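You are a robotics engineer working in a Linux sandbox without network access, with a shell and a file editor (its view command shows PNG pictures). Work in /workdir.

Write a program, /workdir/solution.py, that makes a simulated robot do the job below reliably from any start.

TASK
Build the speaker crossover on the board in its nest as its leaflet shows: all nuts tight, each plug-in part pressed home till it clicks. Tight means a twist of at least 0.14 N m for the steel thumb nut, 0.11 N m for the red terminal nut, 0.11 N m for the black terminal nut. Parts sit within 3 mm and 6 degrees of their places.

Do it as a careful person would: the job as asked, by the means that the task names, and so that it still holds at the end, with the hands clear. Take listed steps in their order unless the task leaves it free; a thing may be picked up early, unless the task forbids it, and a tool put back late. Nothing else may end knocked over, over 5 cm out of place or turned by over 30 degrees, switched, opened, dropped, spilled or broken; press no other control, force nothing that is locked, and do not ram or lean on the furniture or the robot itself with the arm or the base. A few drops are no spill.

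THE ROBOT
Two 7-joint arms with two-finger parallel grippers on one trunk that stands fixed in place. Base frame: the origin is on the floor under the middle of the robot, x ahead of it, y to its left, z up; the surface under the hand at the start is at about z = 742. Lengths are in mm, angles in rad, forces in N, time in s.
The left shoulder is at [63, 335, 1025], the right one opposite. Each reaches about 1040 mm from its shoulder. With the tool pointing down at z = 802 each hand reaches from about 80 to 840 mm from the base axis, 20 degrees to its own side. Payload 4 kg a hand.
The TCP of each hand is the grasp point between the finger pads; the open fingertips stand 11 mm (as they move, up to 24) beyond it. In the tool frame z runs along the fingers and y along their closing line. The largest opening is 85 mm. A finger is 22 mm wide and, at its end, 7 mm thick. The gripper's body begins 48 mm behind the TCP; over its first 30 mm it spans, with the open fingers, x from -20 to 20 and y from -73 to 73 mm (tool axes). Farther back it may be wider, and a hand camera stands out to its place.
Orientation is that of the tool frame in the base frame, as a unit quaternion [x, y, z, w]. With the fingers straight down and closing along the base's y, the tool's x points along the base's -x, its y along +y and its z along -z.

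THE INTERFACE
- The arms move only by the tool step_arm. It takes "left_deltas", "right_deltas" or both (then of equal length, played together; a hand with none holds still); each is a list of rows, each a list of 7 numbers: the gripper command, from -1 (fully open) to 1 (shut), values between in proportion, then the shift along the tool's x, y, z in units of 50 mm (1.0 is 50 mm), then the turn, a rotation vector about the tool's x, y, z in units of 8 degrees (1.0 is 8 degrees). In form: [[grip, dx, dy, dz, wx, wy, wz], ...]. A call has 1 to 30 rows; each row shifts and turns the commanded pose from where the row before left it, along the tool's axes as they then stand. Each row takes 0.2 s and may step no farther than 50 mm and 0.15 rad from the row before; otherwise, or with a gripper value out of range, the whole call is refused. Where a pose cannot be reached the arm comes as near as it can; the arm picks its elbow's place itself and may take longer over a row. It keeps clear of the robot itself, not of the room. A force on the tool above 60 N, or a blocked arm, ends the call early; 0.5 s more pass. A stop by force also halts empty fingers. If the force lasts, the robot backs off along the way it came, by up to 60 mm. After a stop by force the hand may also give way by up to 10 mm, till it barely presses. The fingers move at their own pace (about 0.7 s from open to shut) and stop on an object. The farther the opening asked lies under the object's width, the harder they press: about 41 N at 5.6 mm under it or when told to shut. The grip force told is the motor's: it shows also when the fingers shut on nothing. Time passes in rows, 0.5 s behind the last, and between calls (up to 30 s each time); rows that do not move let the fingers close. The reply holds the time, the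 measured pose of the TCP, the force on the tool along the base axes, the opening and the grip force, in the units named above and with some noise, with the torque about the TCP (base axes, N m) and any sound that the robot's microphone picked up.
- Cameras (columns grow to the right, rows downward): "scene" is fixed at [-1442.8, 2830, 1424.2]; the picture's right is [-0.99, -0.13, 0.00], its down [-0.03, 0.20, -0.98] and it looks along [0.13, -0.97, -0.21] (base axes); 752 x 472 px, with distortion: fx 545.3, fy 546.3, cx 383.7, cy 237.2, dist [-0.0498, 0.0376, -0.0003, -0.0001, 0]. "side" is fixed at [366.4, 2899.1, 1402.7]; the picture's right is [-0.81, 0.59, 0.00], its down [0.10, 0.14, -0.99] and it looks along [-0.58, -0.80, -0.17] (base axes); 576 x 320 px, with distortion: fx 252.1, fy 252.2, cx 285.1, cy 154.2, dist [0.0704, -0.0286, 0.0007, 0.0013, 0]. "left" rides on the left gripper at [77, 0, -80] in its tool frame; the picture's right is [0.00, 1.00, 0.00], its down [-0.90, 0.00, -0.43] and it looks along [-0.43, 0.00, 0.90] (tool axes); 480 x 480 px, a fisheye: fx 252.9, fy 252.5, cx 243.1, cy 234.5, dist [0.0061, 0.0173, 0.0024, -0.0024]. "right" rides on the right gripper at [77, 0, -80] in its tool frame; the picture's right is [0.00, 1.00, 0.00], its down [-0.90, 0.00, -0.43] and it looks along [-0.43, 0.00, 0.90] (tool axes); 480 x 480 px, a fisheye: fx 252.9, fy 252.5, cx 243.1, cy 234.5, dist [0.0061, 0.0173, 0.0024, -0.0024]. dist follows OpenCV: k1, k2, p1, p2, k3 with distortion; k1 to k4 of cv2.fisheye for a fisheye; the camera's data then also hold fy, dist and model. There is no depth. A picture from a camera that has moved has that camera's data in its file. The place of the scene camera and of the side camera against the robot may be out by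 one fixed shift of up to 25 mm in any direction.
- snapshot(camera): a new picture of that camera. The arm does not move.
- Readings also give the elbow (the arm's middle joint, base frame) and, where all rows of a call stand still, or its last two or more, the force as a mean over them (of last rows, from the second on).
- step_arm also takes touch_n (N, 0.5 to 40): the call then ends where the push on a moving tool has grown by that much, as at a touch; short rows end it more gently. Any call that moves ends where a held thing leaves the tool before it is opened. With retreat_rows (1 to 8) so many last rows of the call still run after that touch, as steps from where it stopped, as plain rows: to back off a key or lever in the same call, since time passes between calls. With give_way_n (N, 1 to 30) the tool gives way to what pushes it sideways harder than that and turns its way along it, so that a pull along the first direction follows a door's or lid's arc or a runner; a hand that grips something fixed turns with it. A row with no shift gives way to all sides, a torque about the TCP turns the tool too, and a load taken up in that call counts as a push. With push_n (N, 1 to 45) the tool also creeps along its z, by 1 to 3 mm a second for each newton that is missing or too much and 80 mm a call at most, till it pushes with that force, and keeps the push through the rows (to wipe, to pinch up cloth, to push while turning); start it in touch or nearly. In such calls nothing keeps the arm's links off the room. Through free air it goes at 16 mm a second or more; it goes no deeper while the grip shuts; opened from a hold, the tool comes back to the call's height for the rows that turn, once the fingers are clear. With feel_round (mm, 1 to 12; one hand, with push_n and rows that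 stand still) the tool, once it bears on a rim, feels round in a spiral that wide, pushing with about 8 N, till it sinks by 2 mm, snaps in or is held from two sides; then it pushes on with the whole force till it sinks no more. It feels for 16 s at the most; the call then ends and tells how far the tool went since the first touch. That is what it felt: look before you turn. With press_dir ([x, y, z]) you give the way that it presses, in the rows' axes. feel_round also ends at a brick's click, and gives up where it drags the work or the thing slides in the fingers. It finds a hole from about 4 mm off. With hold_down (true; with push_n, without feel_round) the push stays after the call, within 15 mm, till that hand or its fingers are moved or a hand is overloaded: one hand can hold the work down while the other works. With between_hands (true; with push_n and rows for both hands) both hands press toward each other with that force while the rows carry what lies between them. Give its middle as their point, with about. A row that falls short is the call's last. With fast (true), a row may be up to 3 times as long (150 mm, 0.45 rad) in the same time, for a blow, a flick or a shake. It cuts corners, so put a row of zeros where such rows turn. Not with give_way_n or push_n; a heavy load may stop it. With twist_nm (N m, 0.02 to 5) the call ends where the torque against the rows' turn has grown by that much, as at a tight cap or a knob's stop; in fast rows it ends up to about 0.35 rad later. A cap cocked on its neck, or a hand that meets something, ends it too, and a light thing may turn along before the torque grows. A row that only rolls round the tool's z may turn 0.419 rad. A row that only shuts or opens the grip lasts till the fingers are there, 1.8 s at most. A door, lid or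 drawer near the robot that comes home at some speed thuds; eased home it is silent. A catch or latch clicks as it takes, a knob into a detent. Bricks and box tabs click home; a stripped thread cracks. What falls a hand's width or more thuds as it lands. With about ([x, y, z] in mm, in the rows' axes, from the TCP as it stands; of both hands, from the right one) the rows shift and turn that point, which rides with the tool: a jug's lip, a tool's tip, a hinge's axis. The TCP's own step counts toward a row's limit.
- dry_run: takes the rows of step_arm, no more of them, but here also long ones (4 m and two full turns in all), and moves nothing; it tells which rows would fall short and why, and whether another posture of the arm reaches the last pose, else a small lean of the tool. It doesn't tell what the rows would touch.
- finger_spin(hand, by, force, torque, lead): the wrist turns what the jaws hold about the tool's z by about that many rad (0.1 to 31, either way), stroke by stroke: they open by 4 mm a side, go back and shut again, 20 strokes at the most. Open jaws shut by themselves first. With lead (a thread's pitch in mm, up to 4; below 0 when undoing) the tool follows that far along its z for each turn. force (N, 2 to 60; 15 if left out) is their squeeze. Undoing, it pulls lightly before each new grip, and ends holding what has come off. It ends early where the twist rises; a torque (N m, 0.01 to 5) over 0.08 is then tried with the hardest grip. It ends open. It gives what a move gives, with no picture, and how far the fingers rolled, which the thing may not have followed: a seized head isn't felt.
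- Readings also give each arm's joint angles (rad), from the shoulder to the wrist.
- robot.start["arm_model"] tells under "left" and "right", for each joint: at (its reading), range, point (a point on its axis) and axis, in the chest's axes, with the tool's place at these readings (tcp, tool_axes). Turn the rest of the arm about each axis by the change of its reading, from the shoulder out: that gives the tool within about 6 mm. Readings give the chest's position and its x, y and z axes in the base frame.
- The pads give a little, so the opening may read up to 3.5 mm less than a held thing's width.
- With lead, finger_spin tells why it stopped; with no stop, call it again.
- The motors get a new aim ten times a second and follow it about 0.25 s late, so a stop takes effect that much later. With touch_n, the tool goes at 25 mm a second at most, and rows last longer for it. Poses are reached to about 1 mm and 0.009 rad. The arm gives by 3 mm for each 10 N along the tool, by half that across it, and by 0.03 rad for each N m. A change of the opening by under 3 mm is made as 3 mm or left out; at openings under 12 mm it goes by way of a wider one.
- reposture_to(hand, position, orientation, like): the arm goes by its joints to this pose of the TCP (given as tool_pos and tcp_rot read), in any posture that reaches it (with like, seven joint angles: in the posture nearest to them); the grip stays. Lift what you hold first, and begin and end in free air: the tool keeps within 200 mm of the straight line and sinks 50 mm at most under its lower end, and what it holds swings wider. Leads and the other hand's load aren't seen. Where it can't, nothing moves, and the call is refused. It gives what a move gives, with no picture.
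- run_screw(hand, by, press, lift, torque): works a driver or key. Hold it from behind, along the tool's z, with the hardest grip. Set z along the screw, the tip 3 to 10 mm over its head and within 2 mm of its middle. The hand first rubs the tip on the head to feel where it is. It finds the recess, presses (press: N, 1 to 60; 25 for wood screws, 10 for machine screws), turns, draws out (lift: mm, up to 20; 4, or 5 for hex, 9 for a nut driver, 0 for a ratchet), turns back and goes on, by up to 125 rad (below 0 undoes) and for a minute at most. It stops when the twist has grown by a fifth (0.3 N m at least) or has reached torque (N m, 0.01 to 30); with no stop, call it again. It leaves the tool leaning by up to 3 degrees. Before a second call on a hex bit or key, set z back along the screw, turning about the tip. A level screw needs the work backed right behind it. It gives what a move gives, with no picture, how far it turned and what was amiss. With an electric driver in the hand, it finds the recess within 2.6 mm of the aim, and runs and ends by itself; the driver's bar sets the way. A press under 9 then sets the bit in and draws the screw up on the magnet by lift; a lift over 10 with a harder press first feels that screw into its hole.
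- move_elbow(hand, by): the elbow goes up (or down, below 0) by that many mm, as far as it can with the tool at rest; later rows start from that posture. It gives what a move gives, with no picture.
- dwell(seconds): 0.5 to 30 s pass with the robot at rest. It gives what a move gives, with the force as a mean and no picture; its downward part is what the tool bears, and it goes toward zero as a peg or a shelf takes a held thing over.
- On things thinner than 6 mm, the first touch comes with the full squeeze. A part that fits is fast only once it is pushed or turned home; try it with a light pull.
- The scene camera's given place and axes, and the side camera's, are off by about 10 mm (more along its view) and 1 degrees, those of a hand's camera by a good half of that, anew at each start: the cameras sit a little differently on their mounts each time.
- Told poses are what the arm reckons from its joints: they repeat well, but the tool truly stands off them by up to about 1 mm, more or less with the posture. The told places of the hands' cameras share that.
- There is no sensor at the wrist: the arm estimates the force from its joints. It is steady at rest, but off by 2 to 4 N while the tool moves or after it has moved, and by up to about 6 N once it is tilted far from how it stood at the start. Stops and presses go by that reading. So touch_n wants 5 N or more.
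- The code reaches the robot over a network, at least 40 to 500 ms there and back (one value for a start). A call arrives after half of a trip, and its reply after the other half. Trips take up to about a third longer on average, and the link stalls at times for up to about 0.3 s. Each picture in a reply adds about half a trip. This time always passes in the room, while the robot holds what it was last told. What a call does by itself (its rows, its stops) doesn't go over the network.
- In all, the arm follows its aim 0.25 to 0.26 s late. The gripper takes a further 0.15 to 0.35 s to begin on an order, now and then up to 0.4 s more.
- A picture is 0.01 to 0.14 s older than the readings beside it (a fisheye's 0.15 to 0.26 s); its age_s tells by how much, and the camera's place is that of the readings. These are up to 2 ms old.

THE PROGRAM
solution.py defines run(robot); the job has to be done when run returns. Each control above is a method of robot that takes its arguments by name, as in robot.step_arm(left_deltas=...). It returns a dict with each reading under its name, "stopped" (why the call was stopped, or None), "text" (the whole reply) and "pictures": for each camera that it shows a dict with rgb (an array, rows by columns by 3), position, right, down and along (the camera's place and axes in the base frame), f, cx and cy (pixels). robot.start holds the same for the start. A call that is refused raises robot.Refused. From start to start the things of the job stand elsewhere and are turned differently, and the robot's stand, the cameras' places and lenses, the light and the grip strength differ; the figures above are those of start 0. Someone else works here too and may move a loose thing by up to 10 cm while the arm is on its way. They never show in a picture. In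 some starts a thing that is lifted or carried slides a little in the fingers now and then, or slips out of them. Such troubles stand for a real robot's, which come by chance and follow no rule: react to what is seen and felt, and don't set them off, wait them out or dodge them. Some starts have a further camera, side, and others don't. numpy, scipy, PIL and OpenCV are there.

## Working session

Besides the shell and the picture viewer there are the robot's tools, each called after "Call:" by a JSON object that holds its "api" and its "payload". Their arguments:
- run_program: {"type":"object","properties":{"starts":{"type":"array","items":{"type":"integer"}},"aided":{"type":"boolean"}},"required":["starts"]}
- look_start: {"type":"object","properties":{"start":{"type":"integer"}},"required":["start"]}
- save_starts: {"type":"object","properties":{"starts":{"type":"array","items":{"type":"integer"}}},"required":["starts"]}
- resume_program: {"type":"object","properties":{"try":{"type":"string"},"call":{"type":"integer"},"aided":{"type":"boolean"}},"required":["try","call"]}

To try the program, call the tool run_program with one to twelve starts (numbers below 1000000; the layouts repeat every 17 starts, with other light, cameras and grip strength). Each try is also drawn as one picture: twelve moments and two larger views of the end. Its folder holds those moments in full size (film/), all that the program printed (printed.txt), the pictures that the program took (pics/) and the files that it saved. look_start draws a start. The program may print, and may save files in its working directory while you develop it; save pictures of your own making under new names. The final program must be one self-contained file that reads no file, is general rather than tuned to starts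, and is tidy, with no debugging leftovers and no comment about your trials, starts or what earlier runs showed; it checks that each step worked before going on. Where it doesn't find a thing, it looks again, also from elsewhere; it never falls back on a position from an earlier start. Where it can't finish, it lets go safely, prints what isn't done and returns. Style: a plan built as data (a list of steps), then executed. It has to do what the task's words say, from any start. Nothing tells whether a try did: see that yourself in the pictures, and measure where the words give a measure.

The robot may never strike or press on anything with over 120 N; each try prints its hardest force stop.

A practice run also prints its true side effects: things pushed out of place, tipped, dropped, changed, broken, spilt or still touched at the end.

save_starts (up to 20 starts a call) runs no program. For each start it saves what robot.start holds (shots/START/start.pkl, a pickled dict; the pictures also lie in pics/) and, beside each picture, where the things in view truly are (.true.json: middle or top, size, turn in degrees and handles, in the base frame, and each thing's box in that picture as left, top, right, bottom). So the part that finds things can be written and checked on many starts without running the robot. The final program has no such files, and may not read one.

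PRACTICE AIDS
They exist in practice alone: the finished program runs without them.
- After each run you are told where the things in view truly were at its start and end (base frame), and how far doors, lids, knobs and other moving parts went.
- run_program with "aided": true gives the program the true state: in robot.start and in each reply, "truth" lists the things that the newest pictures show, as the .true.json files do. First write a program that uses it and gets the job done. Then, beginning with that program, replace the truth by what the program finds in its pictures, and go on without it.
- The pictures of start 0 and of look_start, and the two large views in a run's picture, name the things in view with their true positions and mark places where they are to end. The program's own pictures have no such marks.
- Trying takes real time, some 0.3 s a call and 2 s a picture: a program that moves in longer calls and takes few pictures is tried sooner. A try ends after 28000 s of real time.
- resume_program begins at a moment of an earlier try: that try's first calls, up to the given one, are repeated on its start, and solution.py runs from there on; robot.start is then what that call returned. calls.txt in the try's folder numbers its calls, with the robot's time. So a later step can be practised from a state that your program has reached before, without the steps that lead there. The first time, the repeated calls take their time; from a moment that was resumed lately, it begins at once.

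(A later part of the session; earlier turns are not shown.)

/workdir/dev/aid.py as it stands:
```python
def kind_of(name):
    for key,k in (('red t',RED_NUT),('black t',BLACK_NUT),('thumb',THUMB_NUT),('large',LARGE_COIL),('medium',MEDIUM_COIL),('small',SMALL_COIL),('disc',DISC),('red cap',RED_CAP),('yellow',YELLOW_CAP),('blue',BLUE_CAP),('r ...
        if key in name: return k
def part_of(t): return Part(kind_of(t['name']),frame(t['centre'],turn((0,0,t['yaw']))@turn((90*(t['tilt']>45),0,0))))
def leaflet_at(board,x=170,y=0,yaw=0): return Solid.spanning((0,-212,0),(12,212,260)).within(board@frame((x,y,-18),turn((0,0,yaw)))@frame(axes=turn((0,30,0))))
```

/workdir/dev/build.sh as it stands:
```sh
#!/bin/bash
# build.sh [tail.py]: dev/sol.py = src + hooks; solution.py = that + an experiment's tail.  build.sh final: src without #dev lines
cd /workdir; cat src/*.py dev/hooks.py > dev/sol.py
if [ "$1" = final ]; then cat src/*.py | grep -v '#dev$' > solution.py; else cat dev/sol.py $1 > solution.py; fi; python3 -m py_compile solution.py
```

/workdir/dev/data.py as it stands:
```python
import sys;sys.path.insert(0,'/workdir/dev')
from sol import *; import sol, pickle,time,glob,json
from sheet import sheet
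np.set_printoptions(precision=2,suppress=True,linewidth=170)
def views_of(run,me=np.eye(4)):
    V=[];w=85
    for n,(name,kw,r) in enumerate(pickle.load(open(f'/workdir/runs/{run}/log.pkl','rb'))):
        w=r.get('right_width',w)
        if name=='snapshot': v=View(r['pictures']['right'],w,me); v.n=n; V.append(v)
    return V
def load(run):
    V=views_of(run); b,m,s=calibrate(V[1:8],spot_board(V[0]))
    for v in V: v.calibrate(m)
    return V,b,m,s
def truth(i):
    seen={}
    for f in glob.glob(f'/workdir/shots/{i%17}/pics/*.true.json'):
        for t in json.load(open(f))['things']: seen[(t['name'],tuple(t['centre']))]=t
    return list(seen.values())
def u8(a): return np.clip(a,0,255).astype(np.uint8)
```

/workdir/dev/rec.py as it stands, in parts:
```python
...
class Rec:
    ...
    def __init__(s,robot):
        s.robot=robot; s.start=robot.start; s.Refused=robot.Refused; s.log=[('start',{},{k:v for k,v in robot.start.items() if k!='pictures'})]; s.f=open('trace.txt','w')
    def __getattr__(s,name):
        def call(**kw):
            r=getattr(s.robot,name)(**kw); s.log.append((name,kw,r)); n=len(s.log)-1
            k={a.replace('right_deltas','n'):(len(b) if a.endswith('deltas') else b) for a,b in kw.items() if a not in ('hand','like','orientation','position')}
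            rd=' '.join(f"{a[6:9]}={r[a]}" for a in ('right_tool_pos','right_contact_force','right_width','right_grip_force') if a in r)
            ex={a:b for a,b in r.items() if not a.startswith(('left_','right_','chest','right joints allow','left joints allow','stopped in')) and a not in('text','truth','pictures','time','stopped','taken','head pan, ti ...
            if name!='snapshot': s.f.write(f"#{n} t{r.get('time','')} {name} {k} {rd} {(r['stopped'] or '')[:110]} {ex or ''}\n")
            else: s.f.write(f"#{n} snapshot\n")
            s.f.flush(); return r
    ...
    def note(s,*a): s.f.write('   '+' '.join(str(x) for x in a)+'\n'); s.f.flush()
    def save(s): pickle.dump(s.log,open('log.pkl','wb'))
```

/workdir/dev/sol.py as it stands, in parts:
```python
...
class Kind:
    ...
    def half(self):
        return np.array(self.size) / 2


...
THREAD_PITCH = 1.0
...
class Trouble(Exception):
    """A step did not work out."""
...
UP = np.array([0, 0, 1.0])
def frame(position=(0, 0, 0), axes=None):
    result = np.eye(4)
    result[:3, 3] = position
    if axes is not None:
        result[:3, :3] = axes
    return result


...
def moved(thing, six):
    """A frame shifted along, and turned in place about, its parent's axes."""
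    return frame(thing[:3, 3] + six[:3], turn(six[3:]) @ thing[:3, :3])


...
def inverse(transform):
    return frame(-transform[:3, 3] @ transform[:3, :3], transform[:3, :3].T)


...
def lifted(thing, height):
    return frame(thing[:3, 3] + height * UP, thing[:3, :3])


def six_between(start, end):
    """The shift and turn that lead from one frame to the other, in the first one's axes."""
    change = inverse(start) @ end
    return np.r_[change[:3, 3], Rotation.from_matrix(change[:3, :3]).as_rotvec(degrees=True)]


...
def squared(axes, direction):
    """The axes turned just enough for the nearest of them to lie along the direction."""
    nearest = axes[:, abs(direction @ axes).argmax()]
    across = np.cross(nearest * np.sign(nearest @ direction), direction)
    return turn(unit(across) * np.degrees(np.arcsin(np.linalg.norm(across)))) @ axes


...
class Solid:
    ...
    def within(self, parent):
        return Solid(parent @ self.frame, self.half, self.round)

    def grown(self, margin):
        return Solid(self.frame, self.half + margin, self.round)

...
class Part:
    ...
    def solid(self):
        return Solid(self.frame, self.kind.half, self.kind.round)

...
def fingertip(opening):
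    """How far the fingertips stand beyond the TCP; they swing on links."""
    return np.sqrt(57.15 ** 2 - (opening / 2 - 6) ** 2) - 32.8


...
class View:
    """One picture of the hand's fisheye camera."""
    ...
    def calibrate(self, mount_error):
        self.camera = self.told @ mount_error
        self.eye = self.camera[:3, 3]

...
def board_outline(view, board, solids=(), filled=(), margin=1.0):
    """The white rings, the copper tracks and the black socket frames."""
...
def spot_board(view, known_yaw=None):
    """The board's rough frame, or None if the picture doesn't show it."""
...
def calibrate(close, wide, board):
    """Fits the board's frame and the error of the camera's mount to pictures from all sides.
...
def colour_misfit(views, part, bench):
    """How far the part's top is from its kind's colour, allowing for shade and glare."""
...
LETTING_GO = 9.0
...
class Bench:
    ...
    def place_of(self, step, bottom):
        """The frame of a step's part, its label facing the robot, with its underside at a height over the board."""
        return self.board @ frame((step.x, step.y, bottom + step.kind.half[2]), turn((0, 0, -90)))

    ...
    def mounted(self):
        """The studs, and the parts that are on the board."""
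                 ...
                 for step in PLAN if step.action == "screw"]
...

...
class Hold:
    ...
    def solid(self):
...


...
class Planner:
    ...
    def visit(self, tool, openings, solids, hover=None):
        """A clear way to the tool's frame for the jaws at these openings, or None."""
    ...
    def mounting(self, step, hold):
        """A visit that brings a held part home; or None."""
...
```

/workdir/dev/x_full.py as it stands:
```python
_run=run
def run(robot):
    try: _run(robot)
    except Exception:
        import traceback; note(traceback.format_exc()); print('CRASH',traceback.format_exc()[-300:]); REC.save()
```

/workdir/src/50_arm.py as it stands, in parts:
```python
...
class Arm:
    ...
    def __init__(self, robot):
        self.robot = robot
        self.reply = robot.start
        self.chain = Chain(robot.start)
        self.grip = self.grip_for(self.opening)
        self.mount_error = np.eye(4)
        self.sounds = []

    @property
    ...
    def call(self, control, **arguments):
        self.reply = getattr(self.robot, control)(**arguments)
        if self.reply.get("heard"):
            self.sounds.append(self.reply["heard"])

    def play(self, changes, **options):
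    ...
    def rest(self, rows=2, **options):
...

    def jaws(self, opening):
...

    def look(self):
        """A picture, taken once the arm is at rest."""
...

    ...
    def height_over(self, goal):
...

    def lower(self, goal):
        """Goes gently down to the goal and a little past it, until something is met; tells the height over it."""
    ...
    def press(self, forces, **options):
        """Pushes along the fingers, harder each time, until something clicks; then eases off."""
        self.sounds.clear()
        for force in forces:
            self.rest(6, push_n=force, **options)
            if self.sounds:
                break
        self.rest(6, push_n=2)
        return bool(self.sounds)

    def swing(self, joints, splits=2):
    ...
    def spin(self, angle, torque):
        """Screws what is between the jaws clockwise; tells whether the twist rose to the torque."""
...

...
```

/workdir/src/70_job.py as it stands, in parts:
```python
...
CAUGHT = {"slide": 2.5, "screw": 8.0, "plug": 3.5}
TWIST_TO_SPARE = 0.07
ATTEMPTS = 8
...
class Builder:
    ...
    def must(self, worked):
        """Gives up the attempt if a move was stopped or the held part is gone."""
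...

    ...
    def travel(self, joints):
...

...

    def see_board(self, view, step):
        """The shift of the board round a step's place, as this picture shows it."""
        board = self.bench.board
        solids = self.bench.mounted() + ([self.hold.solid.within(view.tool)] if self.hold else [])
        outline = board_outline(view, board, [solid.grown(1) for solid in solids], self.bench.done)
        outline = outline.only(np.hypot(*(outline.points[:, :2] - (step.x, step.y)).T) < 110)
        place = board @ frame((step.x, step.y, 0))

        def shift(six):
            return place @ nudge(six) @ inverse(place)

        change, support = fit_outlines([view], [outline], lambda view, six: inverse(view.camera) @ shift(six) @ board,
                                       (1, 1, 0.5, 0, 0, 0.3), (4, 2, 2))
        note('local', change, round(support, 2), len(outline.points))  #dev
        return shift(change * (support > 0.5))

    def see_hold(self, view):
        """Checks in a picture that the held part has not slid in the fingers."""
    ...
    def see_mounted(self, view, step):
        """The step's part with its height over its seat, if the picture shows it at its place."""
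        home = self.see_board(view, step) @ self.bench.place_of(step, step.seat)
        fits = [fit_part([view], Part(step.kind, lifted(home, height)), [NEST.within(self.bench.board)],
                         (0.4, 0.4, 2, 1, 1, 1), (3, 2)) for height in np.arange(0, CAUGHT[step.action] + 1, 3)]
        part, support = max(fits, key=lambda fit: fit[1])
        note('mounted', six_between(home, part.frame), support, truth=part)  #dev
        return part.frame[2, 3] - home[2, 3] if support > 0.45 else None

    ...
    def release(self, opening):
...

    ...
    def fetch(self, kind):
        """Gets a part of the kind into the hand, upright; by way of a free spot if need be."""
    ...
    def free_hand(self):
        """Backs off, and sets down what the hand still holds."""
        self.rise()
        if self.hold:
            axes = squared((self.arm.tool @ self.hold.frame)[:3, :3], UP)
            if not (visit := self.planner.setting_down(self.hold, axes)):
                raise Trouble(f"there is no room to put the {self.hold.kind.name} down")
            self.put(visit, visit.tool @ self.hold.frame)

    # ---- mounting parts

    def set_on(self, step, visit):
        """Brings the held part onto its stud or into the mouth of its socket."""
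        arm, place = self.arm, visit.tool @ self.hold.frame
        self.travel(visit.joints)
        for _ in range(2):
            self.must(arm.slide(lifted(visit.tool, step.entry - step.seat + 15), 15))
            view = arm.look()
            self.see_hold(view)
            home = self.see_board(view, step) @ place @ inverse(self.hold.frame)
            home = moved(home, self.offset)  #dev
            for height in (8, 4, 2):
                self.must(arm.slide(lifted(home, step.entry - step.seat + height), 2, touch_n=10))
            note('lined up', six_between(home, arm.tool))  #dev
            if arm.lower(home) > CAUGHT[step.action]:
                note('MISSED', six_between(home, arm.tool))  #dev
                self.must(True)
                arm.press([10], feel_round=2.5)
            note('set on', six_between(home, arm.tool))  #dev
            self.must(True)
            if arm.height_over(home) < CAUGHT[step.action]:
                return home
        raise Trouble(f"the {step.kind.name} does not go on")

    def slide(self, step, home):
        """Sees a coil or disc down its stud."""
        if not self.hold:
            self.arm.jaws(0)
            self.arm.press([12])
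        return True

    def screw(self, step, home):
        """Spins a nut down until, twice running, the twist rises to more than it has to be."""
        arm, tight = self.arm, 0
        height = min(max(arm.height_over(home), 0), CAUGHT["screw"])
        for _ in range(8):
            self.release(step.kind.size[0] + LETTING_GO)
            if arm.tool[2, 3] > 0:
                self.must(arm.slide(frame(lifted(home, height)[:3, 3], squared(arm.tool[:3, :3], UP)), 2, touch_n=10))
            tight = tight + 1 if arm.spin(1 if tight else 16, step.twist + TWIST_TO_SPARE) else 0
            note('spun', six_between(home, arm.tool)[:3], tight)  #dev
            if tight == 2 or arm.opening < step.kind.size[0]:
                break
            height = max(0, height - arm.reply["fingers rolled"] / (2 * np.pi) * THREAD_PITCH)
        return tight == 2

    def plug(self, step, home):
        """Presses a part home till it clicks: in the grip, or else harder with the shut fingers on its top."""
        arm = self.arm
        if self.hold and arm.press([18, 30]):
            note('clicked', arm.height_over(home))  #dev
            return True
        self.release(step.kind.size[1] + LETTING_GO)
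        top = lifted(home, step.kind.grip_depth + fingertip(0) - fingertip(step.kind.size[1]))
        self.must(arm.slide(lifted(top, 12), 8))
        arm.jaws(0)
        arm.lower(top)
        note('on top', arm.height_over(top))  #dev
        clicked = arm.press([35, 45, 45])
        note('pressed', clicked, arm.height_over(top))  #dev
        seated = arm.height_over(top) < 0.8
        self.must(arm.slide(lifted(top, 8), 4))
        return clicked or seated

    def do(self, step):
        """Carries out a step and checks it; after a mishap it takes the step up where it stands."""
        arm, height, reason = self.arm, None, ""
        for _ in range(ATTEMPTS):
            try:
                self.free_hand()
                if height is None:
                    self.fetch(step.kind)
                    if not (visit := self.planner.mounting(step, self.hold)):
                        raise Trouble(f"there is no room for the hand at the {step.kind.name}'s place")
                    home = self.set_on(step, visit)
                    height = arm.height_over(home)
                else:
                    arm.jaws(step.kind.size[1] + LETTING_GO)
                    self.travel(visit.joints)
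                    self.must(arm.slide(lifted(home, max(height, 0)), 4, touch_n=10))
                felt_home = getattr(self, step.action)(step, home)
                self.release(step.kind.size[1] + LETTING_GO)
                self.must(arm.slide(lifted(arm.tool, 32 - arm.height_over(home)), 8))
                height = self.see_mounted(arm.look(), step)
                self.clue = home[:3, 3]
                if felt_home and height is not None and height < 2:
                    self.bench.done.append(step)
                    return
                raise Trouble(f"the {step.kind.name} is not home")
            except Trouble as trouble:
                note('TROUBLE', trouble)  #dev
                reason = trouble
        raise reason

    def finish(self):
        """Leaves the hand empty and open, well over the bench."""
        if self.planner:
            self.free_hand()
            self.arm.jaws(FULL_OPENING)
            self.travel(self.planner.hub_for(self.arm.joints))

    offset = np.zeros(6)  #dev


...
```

```bash
cd /workdir && grep -n "snapshot" runs/011_start518/trace.txt | sed -n '1,3p;18,20p'; ls runs/011_start518/pics/*right.png | sed -n '2,4p;19,21p'; head -8 runs/011_start518/calls.txt; python3 - <<'E'
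p='src/70_job.py'; s=open(p).read()
old=s[s.index("    # ---- mounting parts"):s.index("    def finish(self):")]
new='''    # ---- mounting parts

    def reach_over(self, part, depth, opening):
        """The tool's frame, upright at its present yaw, with the fingertips so deep below a part's top."""
        height = part.kind.half[2] - depth + fingertip(opening)
        return lifted(frame(part.frame[:3, 3], squared(self.arm.tool[:3, :3], UP)), height)

    def grip_on(self, part, height):
        """Brings the open jaws round a part that stands so high over its seat."""
        kind = part.kind
        self.must(self.arm.slide(lifted(self.reach_over(part, kind.grip_depth, kind.size[1]), height), 4, touch_n=10))

    def set_on(self, step, visit):
        """Brings the held part onto its stud or into its socket; returns it as it is to be, and its height over that."""
        arm, planned = self.arm, visit.tool @ self.hold.frame
        self.travel(visit.joints)
        arm.clicked = False
        for _ in range(2):
            self.must(arm.slide(lifted(visit.tool, step.entry - step.seat + 15), 15))
            view = arm.look()
            self.see_hold(view)
            home = Part(step.kind, self.see_board(view, step, self.hold.solid.within(view.tool)) @ planned)
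            tool = home.frame @ inverse(self.hold.frame)
            tool = moved(tool, self.offset)  #dev
            for height in (8, 4, 2):
                self.must(arm.slide(lifted(tool, step.entry - step.seat + height), 2, touch_n=10))
            note('lined up', six_between(tool, arm.tool))  #dev
            if arm.lower(tool) > CAUGHT[step.action]:
                note('MISSED', six_between(tool, arm.tool))  #dev
                self.must(True)
                arm.press([10], feel_round=2.5)
            note('set on', six_between(tool, arm.tool))  #dev
            self.must(True)
            if arm.height_over(tool) < CAUGHT[step.action]:
                return home, arm.height_over(tool)
        raise Trouble(f"the {step.kind.name} does not go on")

    def slide(self, step, home, height):
        """Pushes a coil or disc down its stud, if it has not gone down by itself."""
        if not self.hold:
            self.arm.jaws(0)
            self.arm.press([12])
        return True

    def screw(self, step, home, height):
        """Spins a nut down until, twice running, the twist rises to more than it has to be."""
        arm, tight = self.arm, 0
        for _ in range(8):
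            self.release(step.kind.size[1] + LETTING_GO)
            self.grip_on(home, max(0, height))
            tight = tight + 1 if arm.spin(1 if tight else 16, step.twist + TWIST_TO_SPARE) else 0
            note('spun', arm.tool[:3, 3] - self.reach_over(home, step.kind.grip_depth, step.kind.size[1])[:3, 3], tight)  #dev
            if tight == 2 or arm.opening < step.kind.size[1] - 4:
                break
            height -= THREAD_PITCH * arm.reply["fingers rolled"] / (2 * np.pi)
        return tight == 2

    def plug(self, step, home, height):
        """Presses a part home till it clicks: in the grip, or else harder with the shut fingers on its top."""
        arm = self.arm
        if self.hold:
            arm.press([18, 30])
        if arm.clicked and self.hold:
            return True
        self.release(step.kind.size[1] + LETTING_GO)
        top = self.reach_over(home, 0, 0)
        self.must(arm.slide(lifted(top, 12), 8))
        arm.jaws(0)
        arm.lower(top)
        note('on top', arm.height_over(top))  #dev
        arm.press([35, 45, 45])
        note('pressed', arm.clicked, arm.height_over(top))  #dev
        self.must(arm.slide(lifted(top, 8), 4))
        return arm.clicked

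    def do(self, step):
        """Carries out a step and checks it; after a mishap it takes the step up where it stands."""
        arm, kind, height = self.arm, step.kind, None
        for _ in range(ATTEMPTS):
            try:
                self.free_hand()
                if height is None:
                    self.fetch(kind)
                    if not (visit := self.planner.mounting(step, self.hold)):
                        raise Trouble(f"there is no room for the hand at the {kind.name}'s place")
                    home, height = self.set_on(step, visit)
                else:
                    arm.jaws(kind.size[1] + LETTING_GO)
                    self.travel(visit.joints)
                    self.grip_on(home, max(0, height))
                felt_home = getattr(self, step.action)(step, home, height)
                self.release(kind.size[1] + LETTING_GO)
                self.must(arm.slide(self.reach_over(home, -15, kind.size[1]), 8))
                height, self.clue = self.see_mounted(arm.look(), step), home.frame[:3, 3]
                if felt_home and height is not None and height < 2:
                    self.bench.done.append(step)
                    return
                raise Trouble(f"the {kind.name} is not home")
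            except Trouble as trouble:
                note('TROUBLE', trouble)  #dev
                reason = trouble
        raise reason

'''
s=s.replace(old,new)
s=s.replace('''    def see_board(self, view, step):
        """The shift of the board round a step's place, as this picture shows it."""
        board = self.bench.board
        solids = self.bench.mounted() + ([self.hold.solid.within(view.tool)] if self.hold else [])
        outline = board_outline(view, board, [solid.grown(1) for solid in solids], self.bench.done)
''','''    def see_board(self, view, step, screen):
        """The shift of the board round a step's place, as this picture shows it past the step's part."""
        board = self.bench.board
        outline = board_outline(view, board, [solid.grown(1) for solid in [*self.bench.mounted(), screen]], self.bench.done)
''')
s=s.replace('''        """The step's part with its height over its seat, if the picture shows it at its place."""
        home = self.see_board(view, step) @ self.bench.place_of(step, step.seat)
''','''        """The height of a step's part over its seat; None if the picture doesn't show it at its place."""
        home = self.bench.place_of(step, step.seat)
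        home = self.see_board(view, step, Part(step.kind, home).solid) @ home
''').replace("note('mounted', six_between(home, part.frame), support, truth=part)","note('mounted', six_between(home, part.frame), support, colour_misfit([view], part, self.bench), truth=part)")
open(p,'w').write(s)
p='src/50_arm.py'; s=open(p).read()
s=s.replace("        self.sounds = []\n","        self.clicked = False\n").replace('''        if self.reply.get("heard"):
            self.sounds.append(self.reply["heard"])
''','''        self.clicked |= any(sound in str(self.reply.get("heard")) for sound in ("snap", "click"))
''').replace('''        self.sounds.clear()
        for force in forces:
            self.rest(6, push_n=force, **options)
            if self.sounds:
                break
        self.rest(6, push_n=2)
        return bool(self.sounds)
''','''        for force in forces:
            self.rest(6, push_n=force, **options)
            if self.clicked:
                break
        self.rest(6, push_n=2)
''')
open(p,'w').write(s)
p='dev/rec.py'; s=open(p).read()
s=s.replace("s.f=open('trace.txt','w')","s.f=open('trace.txt','w'); s.g=open('log.pkl','wb'); pickle.dump(s.log[0],s.g)")
s=s.replace("s.log.append((name,kw,r)); n=len(s.log)-1","s.log.append((name,kw,{**r,'pictures':{c:{a:b for a,b in p.items() if a!='rgb'} for c,p in r.get('pictures',{}).items()}})); n=len(s.log)-1; pickle.dump(s.log[-1],s.g); s.g.flush()")
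s=s.replace("def save(s): pickle.dump(s.log,open('log.pkl','wb'))","def save(s): s.g.flush()")
open(p,'w').write(s)
E
dev/build.sh dev/x_full.py
```

```text
4:#4 snapshot
8:#8 snapshot
11:#11 snapshot
80:#58 snapshot
85:#62 snapshot
93:#69 snapshot
runs/011_start518/pics/005_right.png
runs/011_start518/pics/010_right.png
runs/011_start518/pics/014_right.png
runs/011_start518/pics/075_right.png
runs/011_start518/pics/079_right.png
runs/011_start518/pics/088_right.png
1 4.6 s step_arm
2 6.2 s step_arm
3 7.4 s step_arm
4 7.7 s snapshot
5 9.3 s step_arm
6 12.5 s reposture_to
7 13.6 s step_arm
8 13.9 s snapshot
```

```bash
cd /workdir && python3 - <<'E'
p='dev/data.py'; s=open(p).read()
old=s[s.index("def views_of"):s.index("def truth")]
new='''def log_of(run):
    L=[]
    with open(f'/workdir/runs/{run}/log.pkl','rb') as f:
        while True:
            try: L.append(pickle.load(f))
            except Exception: break
    return L[0] if isinstance(L[0],list) else L
def views_of(run,me=np.eye(4),only=None):
    V=[];w=85; pics=iter(sorted(glob.glob(f'/workdir/runs/{run}/pics/*_right.png'),key=lambda p:int(p.split('/')[-1].split('_')[0]))[1:])
    for n,(name,kw,r) in enumerate(log_of(run)):
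        w=r.get('right_width',w)
        if name=='snapshot':
            f=next(pics,None); p=r['pictures']['right']
            if only is not None and n not in only and len(V)>=17: continue
            if 'rgb' not in p: p['rgb']=cv2.imread(f)[:,:,::-1]
            v=View(p,w,me); v.n=n; v.truth=r.get('truth'); V.append(v)
    return V
def load(run,only=None):
    V=views_of(run,only=only); b,m,s=calibrate(V[1:8],V[8:17],spot_board(V[0]))
    for v in V: v.calibrate(m)
    return {v.n:v for v in V},b
exec(open('/workdir/dev/aid.py').read())
'''
open(p,'w').write(s.replace(old,new))
E
```

```text
(no output)
```

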